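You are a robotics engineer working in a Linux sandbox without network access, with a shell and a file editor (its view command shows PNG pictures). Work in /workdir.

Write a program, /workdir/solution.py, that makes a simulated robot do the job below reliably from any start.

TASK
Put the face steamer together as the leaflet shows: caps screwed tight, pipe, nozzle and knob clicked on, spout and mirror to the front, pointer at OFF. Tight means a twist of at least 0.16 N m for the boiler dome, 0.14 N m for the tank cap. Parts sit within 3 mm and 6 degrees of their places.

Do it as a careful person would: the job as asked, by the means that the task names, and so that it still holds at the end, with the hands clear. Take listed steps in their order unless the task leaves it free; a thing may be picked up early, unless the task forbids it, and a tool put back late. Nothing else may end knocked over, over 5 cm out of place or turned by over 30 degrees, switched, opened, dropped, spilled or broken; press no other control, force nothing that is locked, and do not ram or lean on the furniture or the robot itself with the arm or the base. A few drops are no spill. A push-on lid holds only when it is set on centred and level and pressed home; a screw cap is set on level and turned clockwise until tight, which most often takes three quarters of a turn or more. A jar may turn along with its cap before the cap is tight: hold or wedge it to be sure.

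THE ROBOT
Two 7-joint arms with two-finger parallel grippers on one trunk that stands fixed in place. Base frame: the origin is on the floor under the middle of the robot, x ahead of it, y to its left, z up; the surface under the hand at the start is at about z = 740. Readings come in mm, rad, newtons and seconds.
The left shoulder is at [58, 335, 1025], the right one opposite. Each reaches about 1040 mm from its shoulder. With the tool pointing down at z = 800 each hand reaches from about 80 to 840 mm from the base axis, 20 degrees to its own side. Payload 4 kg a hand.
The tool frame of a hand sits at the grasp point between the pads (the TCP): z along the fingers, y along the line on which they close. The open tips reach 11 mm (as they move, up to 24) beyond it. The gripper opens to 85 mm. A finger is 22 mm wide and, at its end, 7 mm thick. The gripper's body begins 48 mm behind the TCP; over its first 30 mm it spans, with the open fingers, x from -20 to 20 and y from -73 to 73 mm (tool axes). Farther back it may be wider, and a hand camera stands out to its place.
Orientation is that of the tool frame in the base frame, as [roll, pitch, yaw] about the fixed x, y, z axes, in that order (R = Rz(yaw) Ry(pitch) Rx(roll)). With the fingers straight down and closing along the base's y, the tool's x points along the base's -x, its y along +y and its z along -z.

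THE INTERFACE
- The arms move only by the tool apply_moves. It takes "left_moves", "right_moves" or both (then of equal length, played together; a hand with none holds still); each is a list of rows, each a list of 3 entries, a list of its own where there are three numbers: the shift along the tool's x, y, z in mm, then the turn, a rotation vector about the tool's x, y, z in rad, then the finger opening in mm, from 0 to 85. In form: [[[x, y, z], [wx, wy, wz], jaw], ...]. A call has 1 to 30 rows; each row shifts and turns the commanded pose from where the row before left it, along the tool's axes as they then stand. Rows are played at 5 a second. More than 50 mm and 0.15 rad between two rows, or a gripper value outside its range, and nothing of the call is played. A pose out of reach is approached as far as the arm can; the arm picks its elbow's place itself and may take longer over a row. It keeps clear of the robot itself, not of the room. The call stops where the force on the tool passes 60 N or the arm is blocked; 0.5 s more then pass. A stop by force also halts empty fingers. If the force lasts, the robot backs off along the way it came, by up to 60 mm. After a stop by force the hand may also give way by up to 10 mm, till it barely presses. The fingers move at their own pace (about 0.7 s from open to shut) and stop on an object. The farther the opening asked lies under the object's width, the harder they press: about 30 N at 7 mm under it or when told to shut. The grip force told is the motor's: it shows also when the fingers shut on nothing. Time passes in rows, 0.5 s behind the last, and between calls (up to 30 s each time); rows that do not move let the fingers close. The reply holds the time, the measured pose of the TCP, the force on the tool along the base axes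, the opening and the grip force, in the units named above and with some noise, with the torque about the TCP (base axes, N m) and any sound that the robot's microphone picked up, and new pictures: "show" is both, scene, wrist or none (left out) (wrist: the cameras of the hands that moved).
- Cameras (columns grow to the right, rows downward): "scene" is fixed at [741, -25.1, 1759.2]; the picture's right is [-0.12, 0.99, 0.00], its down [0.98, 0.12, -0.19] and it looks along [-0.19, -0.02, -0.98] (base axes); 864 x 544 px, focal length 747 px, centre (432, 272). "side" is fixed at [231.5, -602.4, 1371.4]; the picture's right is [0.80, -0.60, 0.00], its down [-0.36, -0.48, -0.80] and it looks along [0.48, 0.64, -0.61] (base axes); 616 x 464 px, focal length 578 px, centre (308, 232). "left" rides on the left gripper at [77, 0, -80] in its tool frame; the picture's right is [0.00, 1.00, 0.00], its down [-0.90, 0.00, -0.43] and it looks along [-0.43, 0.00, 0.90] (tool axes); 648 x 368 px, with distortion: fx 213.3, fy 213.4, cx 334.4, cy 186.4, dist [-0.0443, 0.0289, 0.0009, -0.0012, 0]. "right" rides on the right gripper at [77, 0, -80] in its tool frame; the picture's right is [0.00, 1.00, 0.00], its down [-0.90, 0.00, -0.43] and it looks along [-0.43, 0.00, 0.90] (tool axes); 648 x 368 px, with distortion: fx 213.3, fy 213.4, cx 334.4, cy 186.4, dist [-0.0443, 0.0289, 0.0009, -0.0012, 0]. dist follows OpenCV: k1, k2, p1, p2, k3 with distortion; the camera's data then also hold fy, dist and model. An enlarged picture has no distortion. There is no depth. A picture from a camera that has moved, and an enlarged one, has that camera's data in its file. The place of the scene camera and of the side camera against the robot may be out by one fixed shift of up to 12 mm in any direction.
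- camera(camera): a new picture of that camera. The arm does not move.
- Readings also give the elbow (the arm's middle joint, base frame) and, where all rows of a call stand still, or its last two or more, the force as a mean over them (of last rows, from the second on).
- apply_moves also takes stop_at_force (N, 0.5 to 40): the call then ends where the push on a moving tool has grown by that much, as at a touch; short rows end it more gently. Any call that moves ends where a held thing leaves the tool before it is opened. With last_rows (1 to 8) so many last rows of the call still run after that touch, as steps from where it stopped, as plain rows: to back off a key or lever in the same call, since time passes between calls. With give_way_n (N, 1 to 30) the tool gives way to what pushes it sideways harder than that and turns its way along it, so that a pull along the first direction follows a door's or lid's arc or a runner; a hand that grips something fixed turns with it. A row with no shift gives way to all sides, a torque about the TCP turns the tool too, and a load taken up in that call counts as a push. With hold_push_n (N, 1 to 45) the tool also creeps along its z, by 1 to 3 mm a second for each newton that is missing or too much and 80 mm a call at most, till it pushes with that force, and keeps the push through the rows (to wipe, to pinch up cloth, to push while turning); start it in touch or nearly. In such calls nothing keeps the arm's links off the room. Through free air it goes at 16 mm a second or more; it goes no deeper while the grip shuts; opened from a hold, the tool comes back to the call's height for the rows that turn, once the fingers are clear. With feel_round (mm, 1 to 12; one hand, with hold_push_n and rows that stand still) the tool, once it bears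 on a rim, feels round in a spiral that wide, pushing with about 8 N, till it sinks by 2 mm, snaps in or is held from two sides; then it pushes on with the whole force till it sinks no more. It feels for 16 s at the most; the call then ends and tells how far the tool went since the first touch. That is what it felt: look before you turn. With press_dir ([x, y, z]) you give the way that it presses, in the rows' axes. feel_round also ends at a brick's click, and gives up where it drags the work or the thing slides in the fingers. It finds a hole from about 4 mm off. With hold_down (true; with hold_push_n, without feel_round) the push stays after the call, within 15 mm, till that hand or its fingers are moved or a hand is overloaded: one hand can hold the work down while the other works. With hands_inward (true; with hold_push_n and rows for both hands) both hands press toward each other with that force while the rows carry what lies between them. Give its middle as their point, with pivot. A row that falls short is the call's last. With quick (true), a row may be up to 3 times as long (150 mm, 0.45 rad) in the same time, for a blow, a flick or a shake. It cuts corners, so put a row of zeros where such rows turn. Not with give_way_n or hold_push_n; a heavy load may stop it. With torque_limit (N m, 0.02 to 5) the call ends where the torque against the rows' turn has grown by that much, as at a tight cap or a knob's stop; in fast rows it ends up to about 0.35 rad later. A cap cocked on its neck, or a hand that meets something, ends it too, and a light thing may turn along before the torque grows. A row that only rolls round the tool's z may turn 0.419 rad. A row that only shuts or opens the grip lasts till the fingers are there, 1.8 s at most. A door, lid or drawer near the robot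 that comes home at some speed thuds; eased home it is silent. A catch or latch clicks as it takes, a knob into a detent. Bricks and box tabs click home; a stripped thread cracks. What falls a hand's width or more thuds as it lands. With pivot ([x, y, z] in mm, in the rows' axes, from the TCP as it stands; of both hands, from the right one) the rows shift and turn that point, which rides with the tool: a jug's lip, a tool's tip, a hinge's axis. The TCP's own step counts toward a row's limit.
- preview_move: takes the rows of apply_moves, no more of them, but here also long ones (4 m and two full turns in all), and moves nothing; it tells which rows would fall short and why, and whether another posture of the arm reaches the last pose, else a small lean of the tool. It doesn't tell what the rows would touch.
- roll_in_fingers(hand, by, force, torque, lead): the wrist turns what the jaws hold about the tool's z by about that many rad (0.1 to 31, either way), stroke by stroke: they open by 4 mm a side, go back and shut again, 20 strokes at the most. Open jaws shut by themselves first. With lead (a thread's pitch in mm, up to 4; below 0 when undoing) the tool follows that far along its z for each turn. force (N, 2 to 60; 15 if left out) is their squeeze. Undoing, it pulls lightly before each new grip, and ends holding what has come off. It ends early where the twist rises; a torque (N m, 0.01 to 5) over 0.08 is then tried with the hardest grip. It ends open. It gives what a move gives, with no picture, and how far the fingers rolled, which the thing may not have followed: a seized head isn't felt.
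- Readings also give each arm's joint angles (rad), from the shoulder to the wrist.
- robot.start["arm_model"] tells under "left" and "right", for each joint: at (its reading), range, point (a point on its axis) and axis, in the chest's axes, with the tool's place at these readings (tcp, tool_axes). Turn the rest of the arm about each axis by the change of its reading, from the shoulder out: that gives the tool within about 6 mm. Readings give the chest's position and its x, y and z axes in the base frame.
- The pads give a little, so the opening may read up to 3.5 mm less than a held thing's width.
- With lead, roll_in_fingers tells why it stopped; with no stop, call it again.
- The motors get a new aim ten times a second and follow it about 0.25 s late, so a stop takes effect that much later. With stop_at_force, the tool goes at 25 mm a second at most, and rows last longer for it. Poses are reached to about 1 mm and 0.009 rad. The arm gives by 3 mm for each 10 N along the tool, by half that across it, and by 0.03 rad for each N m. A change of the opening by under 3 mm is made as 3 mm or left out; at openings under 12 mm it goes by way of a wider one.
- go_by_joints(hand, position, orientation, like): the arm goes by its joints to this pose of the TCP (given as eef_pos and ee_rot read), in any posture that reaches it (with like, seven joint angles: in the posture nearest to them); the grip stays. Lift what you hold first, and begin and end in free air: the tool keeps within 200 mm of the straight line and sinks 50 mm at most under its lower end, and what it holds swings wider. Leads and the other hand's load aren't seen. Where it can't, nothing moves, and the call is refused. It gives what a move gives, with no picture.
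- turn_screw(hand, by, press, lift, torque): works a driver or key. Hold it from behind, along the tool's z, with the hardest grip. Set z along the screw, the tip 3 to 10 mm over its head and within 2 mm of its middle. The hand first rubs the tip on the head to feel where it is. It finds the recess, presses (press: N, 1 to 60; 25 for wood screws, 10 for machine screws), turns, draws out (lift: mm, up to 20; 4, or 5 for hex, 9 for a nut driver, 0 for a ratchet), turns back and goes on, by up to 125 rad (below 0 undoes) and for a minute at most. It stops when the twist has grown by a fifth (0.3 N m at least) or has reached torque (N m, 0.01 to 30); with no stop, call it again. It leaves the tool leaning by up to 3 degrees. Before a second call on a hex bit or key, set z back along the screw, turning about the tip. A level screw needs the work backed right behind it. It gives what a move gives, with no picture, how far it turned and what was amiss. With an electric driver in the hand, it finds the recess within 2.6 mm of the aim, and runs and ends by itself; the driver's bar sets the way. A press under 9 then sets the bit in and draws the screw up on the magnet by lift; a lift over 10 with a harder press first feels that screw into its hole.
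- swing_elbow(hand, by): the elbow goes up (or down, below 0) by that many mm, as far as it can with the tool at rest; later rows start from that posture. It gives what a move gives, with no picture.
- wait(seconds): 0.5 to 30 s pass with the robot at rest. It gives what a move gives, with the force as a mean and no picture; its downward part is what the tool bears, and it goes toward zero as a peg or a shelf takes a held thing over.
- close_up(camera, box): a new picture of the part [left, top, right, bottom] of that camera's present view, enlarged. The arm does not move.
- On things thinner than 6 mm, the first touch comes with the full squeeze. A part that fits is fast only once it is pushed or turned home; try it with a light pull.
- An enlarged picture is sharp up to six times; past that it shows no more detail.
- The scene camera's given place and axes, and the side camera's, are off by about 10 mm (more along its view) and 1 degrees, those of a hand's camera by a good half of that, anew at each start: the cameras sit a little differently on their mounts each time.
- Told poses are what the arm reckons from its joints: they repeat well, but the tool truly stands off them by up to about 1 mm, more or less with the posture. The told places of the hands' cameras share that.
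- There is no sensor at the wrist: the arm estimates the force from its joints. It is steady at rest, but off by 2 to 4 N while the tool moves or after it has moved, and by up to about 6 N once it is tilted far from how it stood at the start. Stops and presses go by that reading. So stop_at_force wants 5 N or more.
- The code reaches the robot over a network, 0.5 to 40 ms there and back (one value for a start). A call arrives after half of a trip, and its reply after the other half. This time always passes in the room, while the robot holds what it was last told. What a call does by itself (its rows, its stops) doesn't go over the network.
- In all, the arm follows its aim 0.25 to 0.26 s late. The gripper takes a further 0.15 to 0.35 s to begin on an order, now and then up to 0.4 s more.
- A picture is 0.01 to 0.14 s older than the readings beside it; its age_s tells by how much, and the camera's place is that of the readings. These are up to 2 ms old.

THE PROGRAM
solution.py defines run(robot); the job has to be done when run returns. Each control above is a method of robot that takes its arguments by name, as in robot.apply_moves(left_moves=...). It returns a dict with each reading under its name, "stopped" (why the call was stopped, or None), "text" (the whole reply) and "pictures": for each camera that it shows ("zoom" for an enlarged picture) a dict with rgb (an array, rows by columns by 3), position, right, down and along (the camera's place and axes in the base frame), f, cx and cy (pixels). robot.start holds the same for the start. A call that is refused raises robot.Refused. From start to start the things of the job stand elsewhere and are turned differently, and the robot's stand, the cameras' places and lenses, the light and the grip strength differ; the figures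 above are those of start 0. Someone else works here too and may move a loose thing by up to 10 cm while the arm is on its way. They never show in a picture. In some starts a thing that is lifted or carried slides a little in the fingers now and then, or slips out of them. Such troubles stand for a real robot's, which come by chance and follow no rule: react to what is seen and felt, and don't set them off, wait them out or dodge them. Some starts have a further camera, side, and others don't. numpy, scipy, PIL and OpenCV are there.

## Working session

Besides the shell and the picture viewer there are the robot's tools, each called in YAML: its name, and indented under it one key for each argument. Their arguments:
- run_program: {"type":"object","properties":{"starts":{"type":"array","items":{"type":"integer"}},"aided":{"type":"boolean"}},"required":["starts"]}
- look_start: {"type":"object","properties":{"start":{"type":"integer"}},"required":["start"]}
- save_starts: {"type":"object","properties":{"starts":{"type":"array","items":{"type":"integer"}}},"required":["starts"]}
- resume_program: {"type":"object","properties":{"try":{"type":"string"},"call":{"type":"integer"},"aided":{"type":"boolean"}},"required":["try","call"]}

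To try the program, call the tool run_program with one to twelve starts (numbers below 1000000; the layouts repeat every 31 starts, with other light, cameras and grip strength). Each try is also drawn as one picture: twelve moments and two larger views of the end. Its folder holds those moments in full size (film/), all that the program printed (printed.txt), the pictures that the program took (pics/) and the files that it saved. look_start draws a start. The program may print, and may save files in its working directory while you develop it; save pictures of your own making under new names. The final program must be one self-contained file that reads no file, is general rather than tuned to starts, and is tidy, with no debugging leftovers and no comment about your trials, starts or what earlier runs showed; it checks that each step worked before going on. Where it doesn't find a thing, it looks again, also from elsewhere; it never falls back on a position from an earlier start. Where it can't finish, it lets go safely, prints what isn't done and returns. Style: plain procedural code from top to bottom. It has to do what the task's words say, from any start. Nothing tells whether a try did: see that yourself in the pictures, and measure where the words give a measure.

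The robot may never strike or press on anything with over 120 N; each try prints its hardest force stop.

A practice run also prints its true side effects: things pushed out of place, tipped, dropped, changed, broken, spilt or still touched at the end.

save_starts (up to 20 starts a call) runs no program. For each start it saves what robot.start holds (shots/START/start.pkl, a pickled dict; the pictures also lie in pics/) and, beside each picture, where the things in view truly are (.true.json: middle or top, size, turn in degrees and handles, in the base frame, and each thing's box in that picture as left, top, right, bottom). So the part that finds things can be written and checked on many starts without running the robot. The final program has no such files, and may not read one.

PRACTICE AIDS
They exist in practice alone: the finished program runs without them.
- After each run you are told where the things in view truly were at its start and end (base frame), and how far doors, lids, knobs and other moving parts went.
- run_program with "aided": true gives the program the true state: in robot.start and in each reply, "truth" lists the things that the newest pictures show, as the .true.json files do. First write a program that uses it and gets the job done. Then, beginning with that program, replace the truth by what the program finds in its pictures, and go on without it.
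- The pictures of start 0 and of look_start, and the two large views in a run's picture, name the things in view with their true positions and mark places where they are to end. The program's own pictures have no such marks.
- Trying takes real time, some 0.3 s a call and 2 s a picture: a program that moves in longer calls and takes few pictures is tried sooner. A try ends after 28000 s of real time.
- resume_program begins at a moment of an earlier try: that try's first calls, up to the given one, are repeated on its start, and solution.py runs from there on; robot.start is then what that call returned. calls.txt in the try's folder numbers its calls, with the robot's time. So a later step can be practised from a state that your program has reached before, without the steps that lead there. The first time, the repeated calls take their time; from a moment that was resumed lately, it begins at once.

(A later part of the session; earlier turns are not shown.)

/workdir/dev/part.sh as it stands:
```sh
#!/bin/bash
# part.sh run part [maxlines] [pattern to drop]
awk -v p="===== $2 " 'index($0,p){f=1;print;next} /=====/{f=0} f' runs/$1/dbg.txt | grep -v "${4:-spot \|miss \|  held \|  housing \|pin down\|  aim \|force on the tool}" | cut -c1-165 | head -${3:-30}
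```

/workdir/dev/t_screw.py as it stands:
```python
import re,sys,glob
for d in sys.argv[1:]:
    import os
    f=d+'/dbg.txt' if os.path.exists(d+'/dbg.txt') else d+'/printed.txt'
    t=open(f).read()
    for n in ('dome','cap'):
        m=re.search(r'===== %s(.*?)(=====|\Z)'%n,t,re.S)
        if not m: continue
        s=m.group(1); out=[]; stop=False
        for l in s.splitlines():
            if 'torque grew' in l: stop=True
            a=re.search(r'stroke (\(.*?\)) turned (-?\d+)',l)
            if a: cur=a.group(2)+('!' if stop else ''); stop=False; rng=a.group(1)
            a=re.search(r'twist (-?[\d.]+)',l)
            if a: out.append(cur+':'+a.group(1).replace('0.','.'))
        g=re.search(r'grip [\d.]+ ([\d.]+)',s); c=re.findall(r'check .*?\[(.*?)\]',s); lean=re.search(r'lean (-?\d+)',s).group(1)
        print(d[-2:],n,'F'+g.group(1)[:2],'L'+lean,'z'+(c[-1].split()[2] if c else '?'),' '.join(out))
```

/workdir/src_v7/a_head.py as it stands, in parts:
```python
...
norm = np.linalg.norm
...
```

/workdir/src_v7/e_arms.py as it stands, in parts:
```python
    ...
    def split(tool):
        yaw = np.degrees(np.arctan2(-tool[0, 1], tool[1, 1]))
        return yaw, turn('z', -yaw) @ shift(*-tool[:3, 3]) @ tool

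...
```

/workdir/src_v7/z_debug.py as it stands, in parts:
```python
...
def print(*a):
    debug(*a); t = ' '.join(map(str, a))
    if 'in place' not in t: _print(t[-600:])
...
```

run_program:
  starts: [252,253,254,255,256,257,258,259,260,261,262,263]

```text
start 252: the program ran to its end; ended at 724 s after 428 calls; force stops 0; side effects: none; picture: runs/030_start252/film.png
truly, at the start (base frame, mm): steamer housing middle [645.0, -48.0, 772.0], turned -81.0 degrees; boiler cup middle [568.0, 150.0, 772.0], turned -91.0 degrees; sealing ring middle [765.0, 272.0, 755.0], turned -91.0 degrees; herb basket middle [763.0, 147.0, 759.0], turned -91.0 degrees; cucumber chunk middle [719.0, 208.0, 764.0], turned -91.0 degrees; water tank middle [569.0, -386.0, 790.0], turned -92.0 degrees; filter cartridge middle [672.0, -269.0, 779.0], turned -92.0 degrees; battery pack middle [669.0, -389.0, 772.0], turned -92.0 degrees; scent vial middle [620.0, -328.0, 768.0], turned -92.0 degrees; stem mirror middle [765.0, -397.0, 821.0], turned -92.0 degrees; boiler dome middle [575.0, 275.0, 783.0], turned -91.0 degrees; steam pipe middle [663.0, 144.0, 771.0], turned -91.0 degrees; nozzle head middle [672.0, 279.0, 769.0], turned -126.0 degrees; tank cap middle [572.0, -266.0, 758.0], turned -92.0 degrees; timer knob middle [767.0, -267.0, 753.0], turned -42.0 degrees; blue boiler tray middle [669.0, 209.0, 746.0], turned -91.0 degrees
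truly, at the end (base frame, mm): steamer housing middle [645.0, -48.0, 772.0], turned -82.0 degrees; boiler cup middle [653.0, 6.0, 794.0], turned -103.0 degrees; sealing ring middle [652.0, 6.0, 808.0], turned -120.0 degrees; herb basket middle [652.0, 5.0, 817.0], turned -105.0 degrees; cucumber chunk middle [653.0, 6.0, 826.0], turned -113.0 degrees; water tank middle [674.0, -99.0, 818.0], turned -83.0 degrees; filter cartridge middle [675.0, -98.0, 839.0], turned -85.0 degrees; battery pack middle [608.0, -114.0, 794.0], turned -82.0 degrees; scent vial middle [600.0, -54.0, 796.0], turned -47.0 degrees; stem mirror middle [704.0, -41.0, 849.0], turned -82.0 degrees; boiler dome middle [652.0, 6.0, 832.0], turned 77.0 degrees; steam pipe middle [652.0, 6.0, 882.0], turned -98.0 degrees; nozzle head middle [643.0, 5.0, 920.0], turned -82.0 degrees; tank cap middle [674.0, -99.0, 866.0], turned 76.0 degrees; timer knob middle [587.0, 3.0, 801.0], turned -82.0 degrees; blue tank tray middle [666.0, -332.0, 752.0], turned -92.0 degrees

start 253: the program ran to its end; ended at 789 s after 460 calls; force stops 0; side effects: none; picture: runs/030_start253/film.png
truly, at the start (base frame, mm): steamer housing middle [647.0, 48.0, 772.0], turned -81.0 degrees; boiler cup middle [567.0, 250.0, 772.0], turned -90.0 degrees; sealing ring middle [762.0, 375.0, 755.0], turned -90.0 degrees; herb basket middle [762.0, 250.0, 759.0], turned -90.0 degrees; cucumber chunk middle [717.0, 310.0, 764.0], turned -90.0 degrees; water tank middle [569.0, -282.0, 790.0], turned -97.0 degrees; filter cartridge middle [683.0, -174.0, 779.0], turned -97.0 degrees; battery pack middle [669.0, -293.0, 772.0], turned -97.0 degrees; scent vial middle [626.0, -228.0, 768.0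], turned -97.0 degrees; stem mirror middle [764.0, -310.0, 821.0], turned -97.0 degrees; boiler dome middle [572.0, 375.0, 783.0], turned -90.0 degrees; steam pipe middle [662.0, 245.0, 771.0], turned -90.0 degrees; nozzle head middle [669.0, 381.0, 769.0], turned -125.0 degrees; tank cap middle [583.0, -163.0, 758.0], turned -97.0 degrees; timer knob middle [778.0, -180.0, 753.0], turned -47.0 degrees; blue tank tray middle [671.0, -233.0, 752.0], turned -97.0 degrees
truly, at the end (base frame, mm): steamer housing middle [648.0, 49.0, 772.0], turned -83.0 degrees; boiler cup middle [656.0, 102.0, 794.0], turned -102.0 degrees; sealing ring middle [656.0, 102.0, 808.0], turned -133.0 degrees; herb basket middle [656.0, 102.0, 817.0], turned -95.0 degrees; cucumber chunk middle [656.0, 101.0, 826.0], turned -112.0 degrees; water tank middle [677.0, -3.0, 818.0], turned -84.0 degrees; filter cartridge middle [676.0, -5.0, 839.0], turned -69.0 degrees; battery pack middle [610.0, -17.0, 794.0], turned -83.0 degrees; scent vial middle [602.0, 43.0, 796.0], turned -84.0 degrees; stem mirror middle [707.0, 55.0, 849.0], turned -83.0 degrees; boiler dome middle [656.0, 102.0, 832.0], turned 78.0 degrees; steam pipe middle [656.0, 102.0, 882.0], turned -102.0 degrees; nozzle head middle [646.0, 101.0, 920.0], turned -83.0 degrees; tank cap middle [677.0, -3.0, 866.0], turned 91.0 degrees; timer knob middle [590.0, 100.0, 801.0], turned -82.0 degrees; blue boiler tray middle [667.0, 311.0, 746.0], turned -90.0 degrees

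start 254: the program ran to its end; ended at 667 s after 376 calls; force stops 0; side effects: none; picture: runs/030_start254/film.png
truly, at the start (base frame, mm): steamer housing middle [590.0, -12.0, 772.0], turned -90.0 degrees; boiler cup middle [525.0, 193.0, 772.0], turned -93.0 degrees; sealing ring middle [726.0, 309.0, 755.0], turned -93.0 degrees; herb basket middle [720.0, 184.0, 759.0], turned -93.0 degrees; cucumber chunk middle [678.0, 246.0, 764.0], turned -93.0 degrees; water tank middle [527.0, -343.0, 790.0], turned -84.0 degrees; filter cartridge middle [614.0, -213.0, 779.0], turned -84.0 degrees; battery pack middle [626.0, -333.0, 772.0], turned -84.0 degrees; scent vial middle [570.0, -278.0, 768.0], turned -84.0 degrees; stem mirror middle [723.0, -328.0, 821.0], turned -84.0 degrees; boiler dome middle [536.0, 318.0, 783.0], turned -93.0 degrees; steam pipe middle [620.0, 184.0, 771.0], turned -93.0 degrees; nozzle head middle [633.0, 319.0, 769.0], turned -128.0 degrees; tank cap middle [514.0, -223.0, 758.0], turned -84.0 degrees; timer knob middle [708.0, -199.0, 753.0], turned -34.0 degrees; blue boiler tray middle [628.0, 249.0, 746.0], turned -93.0 degrees
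truly, at the end (base frame, mm): steamer housing middle [590.0, -9.0, 772.0], turned -94.0 degrees; boiler cup middle [608.0, 41.0, 794.0], turned -120.0 degrees; sealing ring middle [608.0, 41.0, 808.0], turned -113.0 degrees; herb basket middle [608.0, 40.0, 817.0], turned -117.0 degrees; cucumber chunk middle [608.0, 42.0, 826.0], turned -116.0 degrees; water tank middle [608.0, -66.0, 818.0], turned -5.0 degrees; filter cartridge middle [607.0, -65.0, 839.0], turned -78.0 degrees; battery pack middle [540.0, -66.0, 794.0], turned 86.0 degrees; scent vial middle [544.0, -6.0, 796.0], turned -48.0 degrees; stem mirror middle [649.0, -15.0, 849.0], turned -94.0 degrees; boiler dome middle [609.0, 42.0, 832.0], turned 78.0 degrees; steam pipe middle [609.0, 42.0, 882.0], turned -107.0 degrees; nozzle head middle [599.0, 42.0, 920.0], turned -94.0 degrees; tank cap middle [608.0, -66.0, 866.0], turned 121.0 degrees; timer knob middle [544.0, 52.0, 801.0], turned -94.0 degrees; blue tank tray middle [616.0, -276.0, 752.0], turned -85.0 degrees

start 255: the program ran to its end; ended at 743 s after 434 calls; force stops 0; side effects: none; picture: runs/030_start255/film.png
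truly, at the start (base frame, mm): steamer housing middle [663.0, 1.0, 772.0], turned -102.0 degrees; boiler cup middle [570.0, 203.0, 772.0], turned -86.0 degrees; sealing ring middle [755.0, 342.0, 755.0], turned -86.0 degrees; herb basket middle [764.0, 217.0, 759.0], turned -86.0 degrees; cucumber chunk middle [715.0, 274.0, 764.0], turned -86.0 degrees; water tank middle [539.0, -325.0, 790.0], turned -101.0 degrees; filter cartridge middle [661.0, -227.0, 779.0], turned -101.0 degrees; battery pack middle [637.0, -345.0, 772.0], turned -101.0 degrees; scent vial middle [600.0, -276.0, 768.0], turned -101.0 degrees; stem mirror middle [731.0, -369.0, 821.0], turned -101.0 degrees; boiler dome middle [566.0, 328.0, 783.0], turned -86.0 degrees; steam pipe middle [665.0, 205.0, 771.0], turned -86.0 degrees; nozzle head middle [662.0, 341.0, 769.0], turned -121.0 degrees; tank cap middle [563.0, -208.0, 758.0], turned -101.0 degrees; timer knob middle [755.0, -241.0, 753.0], turned -51.0 degrees; blue boiler tray middle [665.0, 270.0, 746.0], turned -86.0 degrees
truly, at the end (base frame, mm): steamer housing middle [663.0, 1.0, 772.0], turned -102.0 degrees; boiler cup middle [688.0, 49.0, 794.0], turned -87.0 degrees; sealing ring middle [689.0, 49.0, 808.0], turned -111.0 degrees; herb basket middle [688.0, 49.0, 817.0], turned -88.0 degrees; cucumber chunk middle [688.0, 50.0, 826.0], turned -108.0 degrees; water tank middle [674.0, -57.0, 818.0], turned -13.0 degrees; filter cartridge middle [675.0, -56.0, 839.0], turned -84.0 degrees; battery pack middle [607.0, -48.0, 794.0], turned -102.0 degrees; scent vial middle [619.0, 11.0, 796.0], turned -73.0 degrees; stem mirror middle [721.0, -13.0, 849.0], turned -103.0 degrees; boiler dome middle [689.0, 49.0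, 832.0], turned 52.0 degrees; steam pipe middle [689.0, 49.0, 882.0], turned -98.0 degrees; nozzle head middle [680.0, 51.0, 921.0], turned -102.0 degrees; tank cap middle [674.0, -57.0, 866.0], turned 66.0 degrees; timer knob middle [626.0, 68.0, 801.0], turned -102.0 degrees; blue tank tray middle [644.0, -285.0, 752.0], turned -101.0 degrees

start 256: the program ran to its end; ended at 774 s after 461 calls; force stops 0; side effects: none; picture: runs/030_start256/film.png
truly, at the start (base frame, mm): steamer housing middle [673.0, 54.0, 772.0], turned -95.0 degrees; boiler cup middle [576.0, 255.0, 772.0], turned -92.0 degrees; sealing ring middle [775.0, 374.0, 755.0], turned -92.0 degrees; herb basket middle [771.0, 249.0, 759.0], turned -92.0 degrees; cucumber chunk middle [728.0, 310.0, 764.0], turned -92.0 degrees; water tank middle [579.0, -296.0, 790.0], turned -83.0 degrees; filter cartridge middle [664.0, -165.0, 779.0], turned -83.0 degrees; battery pack middle [678.0, -284.0, 772.0], turned -83.0 degrees; scent vial middle [621.0, -230.0, 768.0], turned -83.0 degrees; stem mirror middle [775.0, -278.0, 821.0], turned -83.0 degrees; boiler dome middle [585.0, 379.0, 783.0], turned -92.0 degrees; steam pipe middle [671.0, 247.0, 771.0], turned -92.0 degrees; nozzle head middle [682.0, 382.0, 769.0], turned -127.0 degrees; tank cap middle [565.0, -177.0, 758.0], turned -83.0 degrees; timer knob middle [758.0, -149.0, 753.0], turned -33.0 degrees; blue boiler tray middle [678.0, 312.0, 746.0], turned -92.0 degrees
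truly, at the end (base frame, mm): steamer housing middle [673.0, 54.0, 772.0], turned -95.0 degrees; boiler cup middle [693.0, 105.0, 794.0], turned -98.0 degrees; sealing ring middle [693.0, 104.0, 808.0], turned -130.0 degrees; herb basket middle [693.0, 104.0, 817.0], turned -108.0 degrees; cucumber chunk middle [693.0, 105.0, 826.0], turned -108.0 degrees; water tank middle [690.0, -3.0, 818.0], turned -6.0 degrees; filter cartridge middle [689.0, -3.0, 839.0], turned -81.0 degrees; battery pack middle [622.0, -1.0, 794.0], turned -96.0 degrees; scent vial middle [628.0, 59.0, 796.0], turned -49.0 degrees; stem mirror middle [732.0, 47.0, 849.0], turned -96.0 degrees; boiler dome middle [693.0, 105.0, 832.0], turned 82.0 degrees; steam pipe middle [693.0, 105.0, 882.0], turned -107.0 degrees; nozzle head middle [683.0, 105.0, 921.0], turned -95.0 degrees; tank cap middle [690.0, -3.0, 866.0], turned 110.0 degrees; timer knob middle [629.0, 117.0, 801.0], turned -95.0 degrees; blue boiler tray middle [678.0, 312.0, 746.0], turned -92.0 degrees

start 257: the program ran to its end; ended at 750 s after 430 calls; force stops 0; side effects: none; picture: runs/030_start257/film.png
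truly, at the start (base frame, mm): steamer housing middle [641.0, -6.0, 772.0], turned -83.0 degrees; boiler cup middle [567.0, 200.0, 772.0], turned -90.0 degrees; sealing ring middle [762.0, 325.0, 755.0], turned -90.0 degrees; herb basket middle [762.0, 200.0, 759.0], turned -90.0 degrees; cucumber chunk middle [717.0, 260.0, 764.0], turned -90.0 degrees; water tank middle [565.0, -336.0, 790.0], turned -91.0 degrees; filter cartridge middle [668.0, -219.0, 779.0], turned -91.0 degrees; battery pack middle [665.0, -339.0, 772.0], turned -91.0 degrees; scent vial middle [616.0, -277.0, 768.0], turned -91.0 degrees; stem mirror middle [762.0, -346.0, 821.0], turned -91.0 degrees; boiler dome middle [572.0, 325.0, 783.0], turned -90.0 degrees; steam pipe middle [662.0, 195.0, 771.0], turned -90.0 degrees; nozzle head middle [669.0, 331.0, 769.0], turned -125.0 degrees; tank cap middle [568.0, -216.0, 758.0], turned -91.0 degrees; timer knob middle [763.0, -216.0, 753.0], turned -41.0 degrees; blue boiler tray middle [667.0, 260.0, 746.0], turned -90.0 degrees
truly, at the end (base frame, mm): steamer housing middle [641.0, -5.0, 772.0], turned -83.0 degrees; boiler cup middle [650.0, 48.0, 794.0], turned -103.0 degrees; sealing ring middle [650.0, 48.0, 808.0], turned -134.0 degrees; herb basket middle [649.0, 47.0, 817.0], turned -103.0 degrees; cucumber chunk middle [649.0, 47.0, 826.0], turned -113.0 degrees; water tank middle [670.0, -58.0, 818.0], turned 6.0 degrees; filter cartridge middle [669.0, -57.0, 839.0], turned -78.0 degrees; battery pack middle [603.0, -71.0, 794.0], turned -83.0 degrees; scent vial middle [596.0, -11.0, 796.0], turned -44.0 degrees; stem mirror middle [701.0, 0.0, 849.0], turned -83.0 degrees; boiler dome middle [650.0, 48.0, 832.0],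 turned 87.0 degrees; steam pipe middle [650.0, 48.0, 882.0], turned -103.0 degrees; nozzle head middle [640.0, 47.0, 921.0], turned -83.0 degrees; tank cap middle [670.0, -58.0, 866.0], turned 95.0 degrees; timer knob middle [584.0, 46.0, 801.0], turned -84.0 degrees; blue tank tray middle [661.0, -279.0, 752.0], turned -92.0 degrees

start 258: the program ran to its end; ended at 766 s after 436 calls; force stops 0; side effects: none; picture: runs/030_start258/film.png
truly, at the start (base frame, mm): steamer housing middle [646.0, 48.0, 772.0], turned -100.0 degrees; boiler cup middle [519.0, 263.0, 772.0], turned -83.0 degrees; sealing ring middle [698.0, 410.0, 755.0], turned -83.0 degrees; herb basket middle [712.0, 286.0, 759.0], turned -83.0 degrees; cucumber chunk middle [661.0, 340.0, 764.0], turned -83.0 degrees; water tank middle [499.0, -282.0, 790.0], turned -95.0 degrees; filter cartridge middle [610.0, -172.0, 779.0], turned -95.0 degrees; battery pack middle [599.0, -291.0, 772.0], turned -95.0 degrees; scent vial middle [555.0, -227.0, 768.0], turned -95.0 degrees; stem mirror middle [695.0, -305.0, 821.0], turned -95.0 degrees; boiler dome middle [509.0, 387.0, 783.0], turned -83.0 degrees; steam pipe middle [614.0, 269.0, 771.0], turned -83.0 degrees; nozzle head middle [605.0, 404.0, 769.0], turned -118.0 degrees; tank cap middle [510.0, -163.0, 758.0], turned -95.0 degrees; timer knob middle [705.0, -175.0, 753.0], turned -45.0 degrees; blue tank tray middle [599.0, -231.0, 752.0], turned -95.0 degrees
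truly, at the end (base frame, mm): steamer housing middle [647.0, 48.0, 772.0], turned -100.0 degrees; boiler cup middle [671.0, 97.0, 794.0], turned -93.0 degrees; sealing ring middle [671.0, 97.0, 808.0], turned -115.0 degrees; herb basket middle [670.0, 97.0, 817.0], turned -103.0 degrees; cucumber chunk middle [671.0, 97.0, 826.0], turned -104.0 degrees; water tank middle [659.0, -10.0, 818.0], turned -11.0 degrees; filter cartridge middle [658.0, -11.0, 839.0], turned -86.0 degrees; battery pack middle [592.0, -3.0, 794.0], turned -100.0 degrees; scent vial middle [602.0, 56.0, 796.0], turned -75.0 degrees; stem mirror middle [706.0, 36.0, 849.0], turned -100.0 degrees; boiler dome middle [671.0, 97.0, 832.0], turned 86.0 degrees; steam pipe middle [671.0, 97.0, 882.0], turned -104.0 degrees; nozzle head middle [662.0, 99.0, 920.0], turned -101.0 degrees; tank cap middle [659.0, -10.0, 866.0], turned 104.0 degrees; timer knob middle [608.0, 114.0, 801.0], turned -99.0 degrees; blue boiler tray middle [611.0, 334.0, 746.0], turned -83.0 degrees

start 259: the program ran to its end; ended at 745 s after 444 calls; force stops 0; side effects: none; picture: runs/030_start259/film.png
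truly, at the start (base frame, mm): steamer housing middle [693.0, 13.0, 772.0], turned -90.0 degrees; boiler cup middle [564.0, 208.0, 772.0], turned -93.0 degrees; sealing ring middle [765.0, 322.0, 755.0], turned -93.0 degrees; herb basket middle [759.0, 198.0, 759.0], turned -93.0 degrees; cucumber chunk middle [717.0, 260.0, 764.0], turned -93.0 degrees; water tank middle [562.0, -311.0, 790.0], turned -98.0 degrees; filter cartridge middle [678.0, -206.0, 779.0], turned -98.0 degrees; battery pack middle [661.0, -325.0, 772.0], turned -98.0 degrees; scent vial middle [620.0, -258.0, 768.0], turned -98.0 degrees; stem mirror middle [757.0, -343.0, 821.0], turned -98.0 degrees; boiler dome middle [575.0, 332.0, 783.0], turned -93.0 degrees; steam pipe middle [659.0, 198.0, 771.0], turned -93.0 degrees; nozzle head middle [672.0, 333.0, 769.0], turned -128.0 degrees; tank cap middle [579.0, -192.0, 758.0], turned -98.0 degrees; timer knob middle [772.0, -214.0, 753.0], turned -48.0 degrees; blue boiler tray middle [667.0, 262.0, 746.0], turned -93.0 degrees
truly, at the end (base frame, mm): steamer housing middle [690.0, 14.0, 772.0], turned -94.0 degrees; boiler cup middle [708.0, 65.0, 794.0], turned -106.0 degrees; sealing ring middle [708.0, 65.0, 808.0], turned -113.0 degrees; herb basket middle [707.0, 64.0, 817.0], turned -106.0 degrees; cucumber chunk middle [707.0, 65.0, 826.0], turned -117.0 degrees; water tank middle [708.0, -42.0, 818.0], turned -5.0 degrees; filter cartridge middle [707.0, -42.0, 839.0], turned -84.0 degrees; battery pack middle [641.0, -44.0, 794.0], turned -93.0 degrees; scent vial middle [644.0, 16.0, 796.0], turned -71.0 degrees; stem mirror middle [748.0, 8.0, 849.0], turned -94.0 degrees; boiler dome middle [708.0, 65.0, 832.0],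 turned 53.0 degrees; steam pipe middle [708.0, 65.0, 882.0], turned -104.0 degrees; nozzle head middle [699.0, 65.0, 921.0], turned -94.0 degrees; tank cap middle [708.0, -42.0, 866.0], turned 93.0 degrees; timer knob middle [644.0, 75.0, 801.0], turned -93.0 degrees; blue tank tray middle [664.0, -267.0, 752.0], turned -98.0 degrees

start 260: the program ran to its end; ended at 687 s after 399 calls; force stops 0; side effects: none; picture: runs/030_start260/film.png
truly, at the start (base frame, mm): steamer housing middle [642.0, -53.0, 772.0], turned -99.0 degrees; boiler cup middle [512.0, 162.0, 772.0], turned -91.0 degrees; sealing ring middle [709.0, 284.0, 755.0], turned -91.0 degrees; herb basket middle [707.0, 159.0, 759.0], turned -91.0 degrees; cucumber chunk middle [663.0, 220.0, 764.0], turned -91.0 degrees; water tank middle [520.0, -378.0, 790.0], turned -95.0 degrees; filter cartridge middle [631.0, -268.0, 779.0], turned -95.0 degrees; battery pack middle [619.0, -388.0, 772.0], turned -95.0 degrees; scent vial middle [575.0, -323.0, 768.0], turned -95.0 degrees; stem mirror middle [715.0, -401.0, 821.0], turned -95.0 degrees; boiler dome middle [519.0, 287.0, 783.0], turned -91.0 degrees; steam pipe middle [607.0, 155.0, 771.0], turned -91.0 degrees; nozzle head middle [616.0, 291.0, 769.0], turned -126.0 degrees; tank cap middle [531.0, -259.0, 758.0], turned -95.0 degrees; timer knob middle [726.0, -272.0, 753.0], turned -45.0 degrees; blue tank tray middle [620.0, -327.0, 752.0], turned -95.0 degrees
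truly, at the end (base frame, mm): steamer housing middle [641.0, -52.0, 772.0], turned -99.0 degrees; boiler cup middle [664.0, -3.0, 794.0], turned -110.0 degrees; sealing ring middle [664.0, -3.0, 808.0], turned -106.0 degrees; herb basket middle [664.0, -3.0, 817.0], turned -100.0 degrees; cucumber chunk middle [663.0, -3.0, 826.0], turned -100.0 degrees; water tank middle [654.0, -110.0, 818.0], turned -10.0 degrees; filter cartridge middle [653.0, -110.0, 839.0], turned -75.0 degrees; battery pack middle [587.0, -104.0, 794.0], turned -99.0 degrees; scent vial middle [596.0, -45.0, 796.0], turned -64.0 degrees; stem mirror middle [700.0, -63.0, 849.0], turned -99.0 degrees; boiler dome middle [664.0, -3.0, 832.0], turned 40.0 degrees; steam pipe middle [664.0, -3.0, 882.0], turned -110.0 degrees; nozzle head middle [655.0, -2.0, 921.0], turned -100.0 degrees; tank cap middle [654.0, -110.0, 866.0], turned 35.0 degrees; timer knob middle [601.0, 13.0, 801.0], turned -99.0 degrees; blue tank tray middle [620.0, -328.0, 752.0], turned -95.0 degrees

start 261: the program ran to its end; ended at 707 s after 401 calls; force stops 0; side effects: none; picture: runs/030_start261/film.png
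truly, at the start (base frame, mm): steamer housing middle [640.0, 5.0, 772.0], turned -92.0 degrees; boiler cup middle [525.0, 197.0, 772.0], turned -88.0 degrees; sealing ring middle [716.0, 328.0, 755.0], turned -88.0 degrees; herb basket middle [720.0, 203.0, 759.0], turned -88.0 degrees; cucumber chunk middle [673.0, 261.0, 764.0], turned -88.0 degrees; water tank middle [531.0, -305.0, 790.0], turned -93.0 degrees; filter cartridge middle [636.0, -190.0, 779.0], turned -93.0 degrees; battery pack middle [631.0, -310.0, 772.0], turned -93.0 degrees; scent vial middle [584.0, -248.0, 768.0], turned -93.0 degrees; stem mirror middle [727.0, -320.0, 821.0], turned -93.0 degrees; boiler dome middle [526.0, 322.0, 783.0], turned -88.0 degrees; steam pipe middle [620.0, 195.0, 771.0], turned -88.0 degrees; nozzle head middle [623.0, 331.0, 769.0], turned -123.0 degrees; tank cap middle [536.0, -186.0, 758.0], turned -93.0 degrees; timer knob middle [731.0, -190.0, 753.0], turned -43.0 degrees; blue tank tray middle [628.0, -250.0, 752.0], turned -93.0 degrees
truly, at the end (base frame, mm): steamer housing middle [640.0, 5.0, 772.0], turned -92.0 degrees; boiler cup middle [657.0, 56.0, 794.0], turned -100.0 degrees; sealing ring middle [657.0, 57.0, 808.0], turned -111.0 degrees; herb basket middle [657.0, 56.0, 817.0], turned -100.0 degrees; cucumber chunk middle [658.0, 57.0, 826.0], turned -110.0 degrees; water tank middle [660.0, -50.0, 818.0], turned -3.0 degrees; filter cartridge middle [661.0, -49.0, 839.0], turned -85.0 degrees; battery pack middle [593.0, -53.0, 794.0], turned -92.0 degrees; scent vial middle [594.0, 7.0, 796.0], turned -64.0 degrees; stem mirror middle [700.0, 1.0, 849.0], turned -92.0 degrees; boiler dome middle [657.0, 57.0, 832.0], turned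 90.0 degrees; steam pipe middle [657.0, 57.0, 882.0], turned -100.0 degrees; nozzle head middle [647.0, 57.0, 921.0], turned -92.0 degrees; tank cap middle [660.0, -50.0, 866.0], turned 61.0 degrees; timer knob middle [592.0, 65.0, 801.0], turned -93.0 degrees; blue boiler tray middle [623.0, 260.0, 746.0], turned -88.0 degrees

start 262: the program ran to its end; ended at 698 s after 409 calls; force stops 0; side effects: none; picture: runs/030_start262/film.png
truly, at the start (base frame, mm): steamer housing middle [658.0, 17.0, 772.0], turned -89.0 degrees; boiler cup middle [567.0, 200.0, 772.0], turned -90.0 degrees; sealing ring middle [762.0, 325.0, 755.0], turned -90.0 degrees; herb basket middle [762.0, 200.0, 759.0], turned -90.0 degrees; cucumber chunk middle [717.0, 260.0, 764.0], turned -90.0 degrees; water tank middle [536.0, -316.0, 790.0], turned -101.0 degrees; filter cartridge middle [657.0, -218.0, 779.0], turned -101.0 degrees; battery pack middle [634.0, -335.0, 772.0], turned -101.0 degrees; scent vial middle [596.0, -267.0, 768.0], turned -101.0 degrees; stem mirror middle [728.0, -359.0, 821.0], turned -101.0 degrees; boiler dome middle [572.0, 325.0, 783.0], turned -90.0 degrees; steam pipe middle [662.0, 195.0, 771.0], turned -90.0 degrees; nozzle head middle [669.0, 331.0, 769.0], turned -125.0 degrees; tank cap middle [559.0, -198.0, 758.0], turned -101.0 degrees; timer knob middle [751.0, -231.0, 753.0], turned -51.0 degrees; blue tank tray middle [640.0, -276.0, 752.0], turned -101.0 degrees
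truly, at the end (base frame, mm): steamer housing middle [658.0, 17.0, 772.0], turned -89.0 degrees; boiler cup middle [672.0, 69.0, 794.0], turned -99.0 degrees; sealing ring middle [672.0, 69.0, 808.0], turned -130.0 degrees; herb basket middle [672.0, 69.0, 817.0], turned -99.0 degrees; cucumber chunk middle [673.0, 69.0, 826.0], turned -109.0 degrees; water tank middle [680.0, -38.0, 818.0], turned -91.0 degrees; filter cartridge middle [679.0, -37.0, 839.0], turned -83.0 degrees; battery pack middle [613.0, -43.0, 794.0], turned -89.0 degrees; scent vial middle [611.0, 16.0, 796.0], turned -61.0 degrees; stem mirror middle [717.0, 15.0, 849.0], turned -89.0 degrees; boiler dome middle [672.0, 69.0, 832.0], turned 81.0 degrees; steam pipe middle [672.0, 69.0, 882.0], turned -113.0 degrees; nozzle head middle [662.0, 69.0, 920.0], turned -90.0 degrees; tank cap middle [680.0, -38.0, 866.0], turned 109.0 degrees; timer knob middle [607.0, 74.0, 801.0], turned -90.0 degrees; blue tank tray middle [641.0, -275.0, 752.0], turned -101.0 degrees

start 263: the program ran to its end; ended at 747 s after 431 calls; force stops 0; side effects: none; picture: runs/030_start263/film.png
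truly, at the start (base frame, mm): steamer housing middle [690.0, -52.0, 772.0], turned -92.0 degrees; boiler cup middle [567.0, 150.0, 772.0], turned -90.0 degrees; sealing ring middle [762.0, 275.0, 755.0], turned -90.0 degrees; herb basket middle [762.0, 150.0, 759.0], turned -90.0 degrees; cucumber chunk middle [717.0, 210.0, 764.0], turned -90.0 degrees; water tank middle [576.0, -377.0, 790.0], turned -87.0 degrees; filter cartridge middle [669.0, -252.0, 779.0], turned -87.0 degrees; battery pack middle [676.0, -372.0, 772.0], turned -87.0 degrees; scent vial middle [622.0, -315.0, 768.0], turned -87.0 degrees; stem mirror middle [773.0, -372.0, 821.0], turned -87.0 degrees; boiler dome middle [572.0, 275.0, 783.0], turned -90.0 degrees; steam pipe middle [662.0, 145.0, 771.0], turned -90.0 degrees; nozzle head middle [669.0, 281.0, 769.0], turned -125.0 degrees; tank cap middle [569.0, -258.0, 758.0], turned -87.0 degrees; timer knob middle [764.0, -242.0, 753.0], turned -37.0 degrees; blue tank tray middle [667.0, -312.0, 752.0], turned -87.0 degrees
truly, at the end (base frame, mm): steamer housing middle [688.0, -47.0, 772.0], turned -103.0 degrees; boiler cup middle [713.0, 0.0, 794.0], turned -112.0 degrees; sealing ring middle [713.0, 0.0, 808.0], turned -104.0 degrees; herb basket middle [712.0, 0.0, 817.0], turned -111.0 degrees; cucumber chunk middle [712.0, 0.0, 826.0], turned -111.0 degrees; water tank middle [697.0, -106.0, 818.0], turned -14.0 degrees; filter cartridge middle [697.0, -105.0, 839.0], turned -80.0 degrees; battery pack middle [630.0, -96.0, 794.0], turned 77.0 degrees; scent vial middle [643.0, -37.0, 796.0], turned -60.0 degrees; stem mirror middle [744.0, -62.0, 849.0], turned -103.0 degrees; boiler dome middle [714.0, 0.0, 832.0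], turned 37.0 degrees; steam pipe middle [714.0, 0.0, 882.0], turned -103.0 degrees; nozzle head middle [705.0, 2.0, 921.0], turned -103.0 degrees; tank cap middle [697.0, -106.0, 866.0], turned 109.0 degrees; timer knob middle [652.0, 21.0, 801.0], turned -102.0 degrees; blue tank tray middle [668.0, -315.0, 752.0], turned -88.0 degrees
```

```bash
cd /workdir; ls runs/030_start252; cat > dev/judge.py <<'EOF'
import sys,re,numpy as np
# judge.py < text of the reply
txt=sys.stdin.read()
EXP={'boiler cup':(-52,15,794),'sealing ring':(-52,15,808),'herb basket':(-52,15,817),'cucumber chunk':(-52,15,826),'water tank':(55,22,818),'filter cartridge':(55,22,839),'battery pack':(60,-46,794),'scent vial':(0,-46,796),'stem mirror':(2,60,849),'boiler dome':(-52,15,832),'steam pipe':(-52,15,882),'nozzle head':(-52,5.3,921),'tank cap':(55,22,866),'timer knob':(-58,-50,801)}
for l in txt.splitlines():
    if 'at the end' not in l: continue
    T={m[0].strip():(np.array(eval(m[1])),float(m[2])) for m in re.findall(r'[:;] ([a-z ]+) middle (\[.*?\]), turned (\S+)',l)}
    h,a=T['steamer housing']; R=np.array([[np.cos(np.radians(a)),-np.sin(np.radians(a))],[np.sin(np.radians(a)),np.cos(np.radians(a))]])
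    print(' '.join('%s %.1f'%(k.split()[-1][:4],np.linalg.norm(np.r_[R.T@(T[k][0]-h)[:2],T[k][0][2]]-e)) for k,e in EXP.items()), '| yaw', [ (T[k][1]-a+180)%360-180 for k in ('timer knob','nozzle head','stem mirror')])
EOF
for d in runs/030_start*; do echo $d; dev/part.sh $(basename $d) mirror 200 2>/dev/null | grep "check " ; cat $d/printed.txt; done; python3 dev/t_screw.py runs/030_start* 2>&1 | tail -30
```

```text
calls.txt
dbg.txt
film
film.png
log.pkl
pics
printed.txt
solution.py
runs/030_start252
[427 718]   check 0.30/0.31 [ 0.15  0.47 -0.02  0.6   0.05 -0.43] [ 0.55  0.8  -0.15  0.77 -0.15 -0.4 ] 
runs/030_start253
[459 782]   check 0.53/0.55 [ 0.37 -0.75 -0.28  0.07 -0.35 -0.44] [ 0.88 -1.29 -0.37 -0.19 -0.6  -0.55] 
runs/030_start254
[375 660]   check 0.27/0.27 [-0.23  0.41 -0.2   0.59  0.04 -0.28] [-0.29  0.56 -0.32  0.68  0.05 -0.27] 
runs/030_start255
[416 707]   check 0.55/0.60 [ 0.3  -1.01 -0.17 -2.39  0.02  0.24] [ 0.25 -1.65 -0.43 -2.76  0.03  0.18] 
[419 712]   check 0.49/0.53 [ 0.27 -0.65 -0.27 -2.16  0.03  0.31] [ 0.55 -1.56 -0.57 -2.71 -0.14  0.22] 
[421 716]   check 0.38/0.28 [-0.16 -0.18 -0.38 -1.77 -0.01  0.11] [-0.65  0.24  1.03 -0.83  0.08 -1.32] 
[423 720]   check 0.43/0.53 [-0.05 -0.82 -0.42 -1.96 -0.08  0.43] [-0.5  -2.21 -0.95 -2.82  0.17  0.48] 
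[433 737]   check 0.56/0.60 [ 0.17 -1.05 -0.51  0.1  -0.03 -0.37] [ 0.52 -1.61 -0.75 -0.2  -0.2  -0.44] 
runs/030_start256
[460 767]   check 0.34/0.20 [-0.09  0.31 -0.23  0.44 -0.02 -0.14] [ 0.44  0.19  5.12 -0.54 -0.15 -1.04] 
runs/030_start257
[429 743]   check 0.57/0.59 [ 0.29 -0.87 -0.6  -0.09 -0.13  0.22] [ 0.64 -1.23 -0.76 -0.29 -0.3   0.19] 
runs/030_start258
[384 671]   check 0.53/0.56 [ 0.48 -0.74 -0.12  1.65 -0.15  0.2 ] [ 1.29 -1.   -0.08  1.55 -0.52  0.18] 
[387 676]   check 0.50/0.52 [ 0.5  -0.41 -0.42  1.74 -0.15  0.04] [ 1.   -0.82 -0.44  1.56 -0.38 -0.05] 
[389 680]   check 0.42/0.39 [-0.28 -0.38 -0.34  1.83  0.23 -0.01] [-0.73 -0.59 -0.22  1.79  0.45 -0.17] 
[391 684]   check 0.55/0.56 [ 0.02 -0.68 -0.65  1.56  0.08  0.15] [ 0.01 -1.05 -0.82  1.33  0.09  0.15] 
[401 701]   check 0.53/0.59 [ 0.31 -1.   -0.05 -2.49 -0.03  0.25] [ 0.7  -1.65 -0.25 -2.83 -0.22  0.21] 
[404 705]   check 0.42/0.46 [ 0.22 -0.38 -0.1  -2.13  0.06 -0.02] [ 0.74 -1.33 -0.3  -2.69 -0.25 -0.08] 
[406 710]   check 0.38/0.23 [-0.13  0.09 -0.4  -1.89  0.14 -0.16] [ 0.43 -1.73  3.95 -1.24 -1.52 -4.22] 
[408 713]   check 0.49/0.34 [ 0.05 -0.61 -0.25 -2.25  0.06  0.11] [-0.47 -2.3   2.2  -1.68  0.47 -1.92] 
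[418 730]   check 0.54/0.54 [ 0.18 -0.7  -0.24  1.68 -0.2   0.19] [ 0.43 -0.91 -0.26  1.59 -0.31  0.16] 
[421 734]   check 0.52/0.53 [ 0.25 -0.45 -0.4   1.72 -0.25  0.04] [ 0.55 -0.79 -0.39  1.59 -0.38 -0.05] 
[423 739]   check 0.40/0.34 [-0.42 -0.39 -0.26  1.84  0.06  0.04] [-1.11 -0.29  0.21  2.16  0.38 -0.81] 
[425 742]   check 0.54/0.55 [-0.29 -0.66 -0.72  1.59 -0.01  0.15] [-0.46 -1.05 -0.95  1.33  0.07  0.16] 
[435 759]   check 0.52/0.55 [ 0.35 -0.83 -0.27 -0.02 -0.06  0.22] [ 0.84 -1.29 -0.44 -0.26 -0.29  0.18] 
runs/030_start259
[443 739]   check 0.55/0.57 [ 0.51 -0.65 -0.6   1.31 -0.18 -0.32] [ 1.05 -1.   -0.73  1.13 -0.45 -0.38] 
runs/030_start260
[381 652]   check 0.56/0.36 [ 0.19 -1.01 -0.11 -2.46 -0.28  0.24] [ 0.99 -1.44  3.51 -1.85 -0.57  0.35] 
[384 657]   check 0.52/0.57 [-0.08 -0.76 -0.29 -2.28 -0.16  0.12] [ 0.1  -1.54 -0.6  -2.74 -0.28  0.1 ] 
[386 661]   check 0.41/0.22 [-0.03 -0.35 -0.33 -2.14 -0.16 -0.07] [-0.04 -1.33  4.8  -1.33 -1.21  0.14] 
[388 664]   check 0.44/0.32 [-0.48 -0.22  0.02 -1.87 -0.15  0.06] [ 1.21 -0.98  3.82 -0.79 -1.16 -0.63] 
[398 681]   check 0.51/0.55 [ 0.21 -1.02 -0.26 -0.   -0.34  0.21] [ 0.72 -1.48 -0.36 -0.21 -0.58  0.19] 
runs/030_start261
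[400 700]   check 0.35/0.35 [-0.07  0.48  0.01  0.46  0.01 -0.54] [ 0.11  0.75  0.01  0.58 -0.07 -0.5 ] 
runs/030_start262
[408 691]   check 0.56/0.60 [ 0.56 -1.03 -0.1   0.07 -0.12 -0.06] [ 1.12 -1.49 -0.17 -0.15 -0.38 -0.1 ] 
runs/030_start263
[430 740]   check 0.36/0.37 [-0.2   0.64  0.07  1.62  0.11 -0.33] [-0.07  0.91  0.03  1.75  0.06 -0.29] 
52 dome F29 L0 z-0.05 49:-.04 224:.07 249!:-.04 257:-.01 265:.02 273:.07 281:.03 372!:-.04 380:-.09 388:.05 396:.09 404:.00 541!:-.18 549:.68
52 cap F29 L0 z-0.07 175:-.02 350:.02 525!:.03 533:.19 541:.19 549:.54
53 dome F24 L0 z-0.59 49:.02 224:.01 399:.02 542!:-.19 550:.70
53 cap F23 L8 z-0.09 42:.13 119:-.02 196:.00 273:-.04 350:.01 427:-.03 504:.03 526!:-.13 534:.24 542:.45
54 dome F41 L0 z-0.1 49:.19 224:-.01 399:.18 534!:-.27 542:.65
54 cap F41 L0 z0.2 175:.03 350:.05 525:.12 541!:.01 545!:-.01 553:.83
55 dome F28 L8 z0.02 21:.03 112:.02 165!:-.01 173:.00 181:.26 189:.01 197:-.01 288:.14 379:.07 470:.03 541!:-.26 549:.44
55 cap F25 L0 z0.57 175:.01 350:-.13 525:.09 536!:-.08 544:.42 552:.60
56 dome F26 L0 z0.02 56:-.03 231:-.07 361!:-.02 369:-.01 377:-.03 385:.00 393:-.05 539!:-.11 547:.59
56 cap F25 L15 z0.31 28:.02 98:.00 168:.01 238:.06 258!:-.06 266:-.02 274:.02 282:.05 290:.00 360:.00 430:.03 456!:-.02 464:.02 472:.01 480:-.06 488:.04 558:.18 570!:-.02 578:.56
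57 dome F23 L0 z-0.04 56:.07 231:-.08 406:.02 542!:-.22 550:.54
57 cap F24 L8 z0.31 63:.08 175:.09 287:.23 302!:-.01 310:.19 318:.01 326:.01 334:.16 446:.05 523!:-.06 531:.17 539:.17 547:.36 555:.43
58 dome F29 L0 z0.09 56:.10 231:-.09 406:.07 539!:-.25 547:.76
58 cap F29 L8 z0.32 35:.12 119:.03 203:.02 287:.07 371:-.06 455:.07 539:.32 545!:-.15 553:.51
59 dome F27 L8 z-0.02 28:.02 112:.01 196:.11 234!:-.01 242:-.05 250:.03 258:.03 266:-.01 350:-.02 434:.00 518:.00 540!:-.25 548:.52
59 cap F26 L8 z0.13 28:.00 84:.00 140:.10 196:.18 252:-.01 308:-.04 364:-.01 420:.05 476:.02 532:.19 544!:-.15 552:.22 560:.71
60 dome F31 L8 z-0.07 35:-.03 133:-.04 231:.08 329:.01 427:-.17 525!:.13 533:.28 541:.63
60 cap F31 L0 z0.42 140:-.08 315:-.07 490:.04 544!:-.03 552:.75
61 dome F20 L0 z0.25 56:.25 231:-.02 406:.10 453!:-.03 461:.02 469:-.01 477:.01 485:.02 541!:-.23 549:.70
61 cap F25 L0 z0.46 168:.05 343:-.08 518:.14 543!:-.02 551:.63
62 dome F22 L0 z-0.05 49:.02 224:.09 399:-.05 541!:-.18 549:.33 557:.55
62 cap F28 L8 z0.21 63:-.03 154:.00 245:.04 336:.03 427:-.03 502!:-.05 510:-.01 518:.00 526:.13 534:.13 548!:.00 556:.67
63 dome F37 L15 z0.15 28:-.02 91:.04 154:-.02 178!:-.01 186:-.06 194:.04 202:.20 210:-.04 273:-.05 336:-.02 399:-.01 462:.20 525:.12 530!:-.05 538:.15 546:.87
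63 cap F42 L8 z0.2 56:.01 147:.05 238:.14 329:.04 420:.11 511:-.04 541!:.05 547!:.14 553!:.17 561:.82
```

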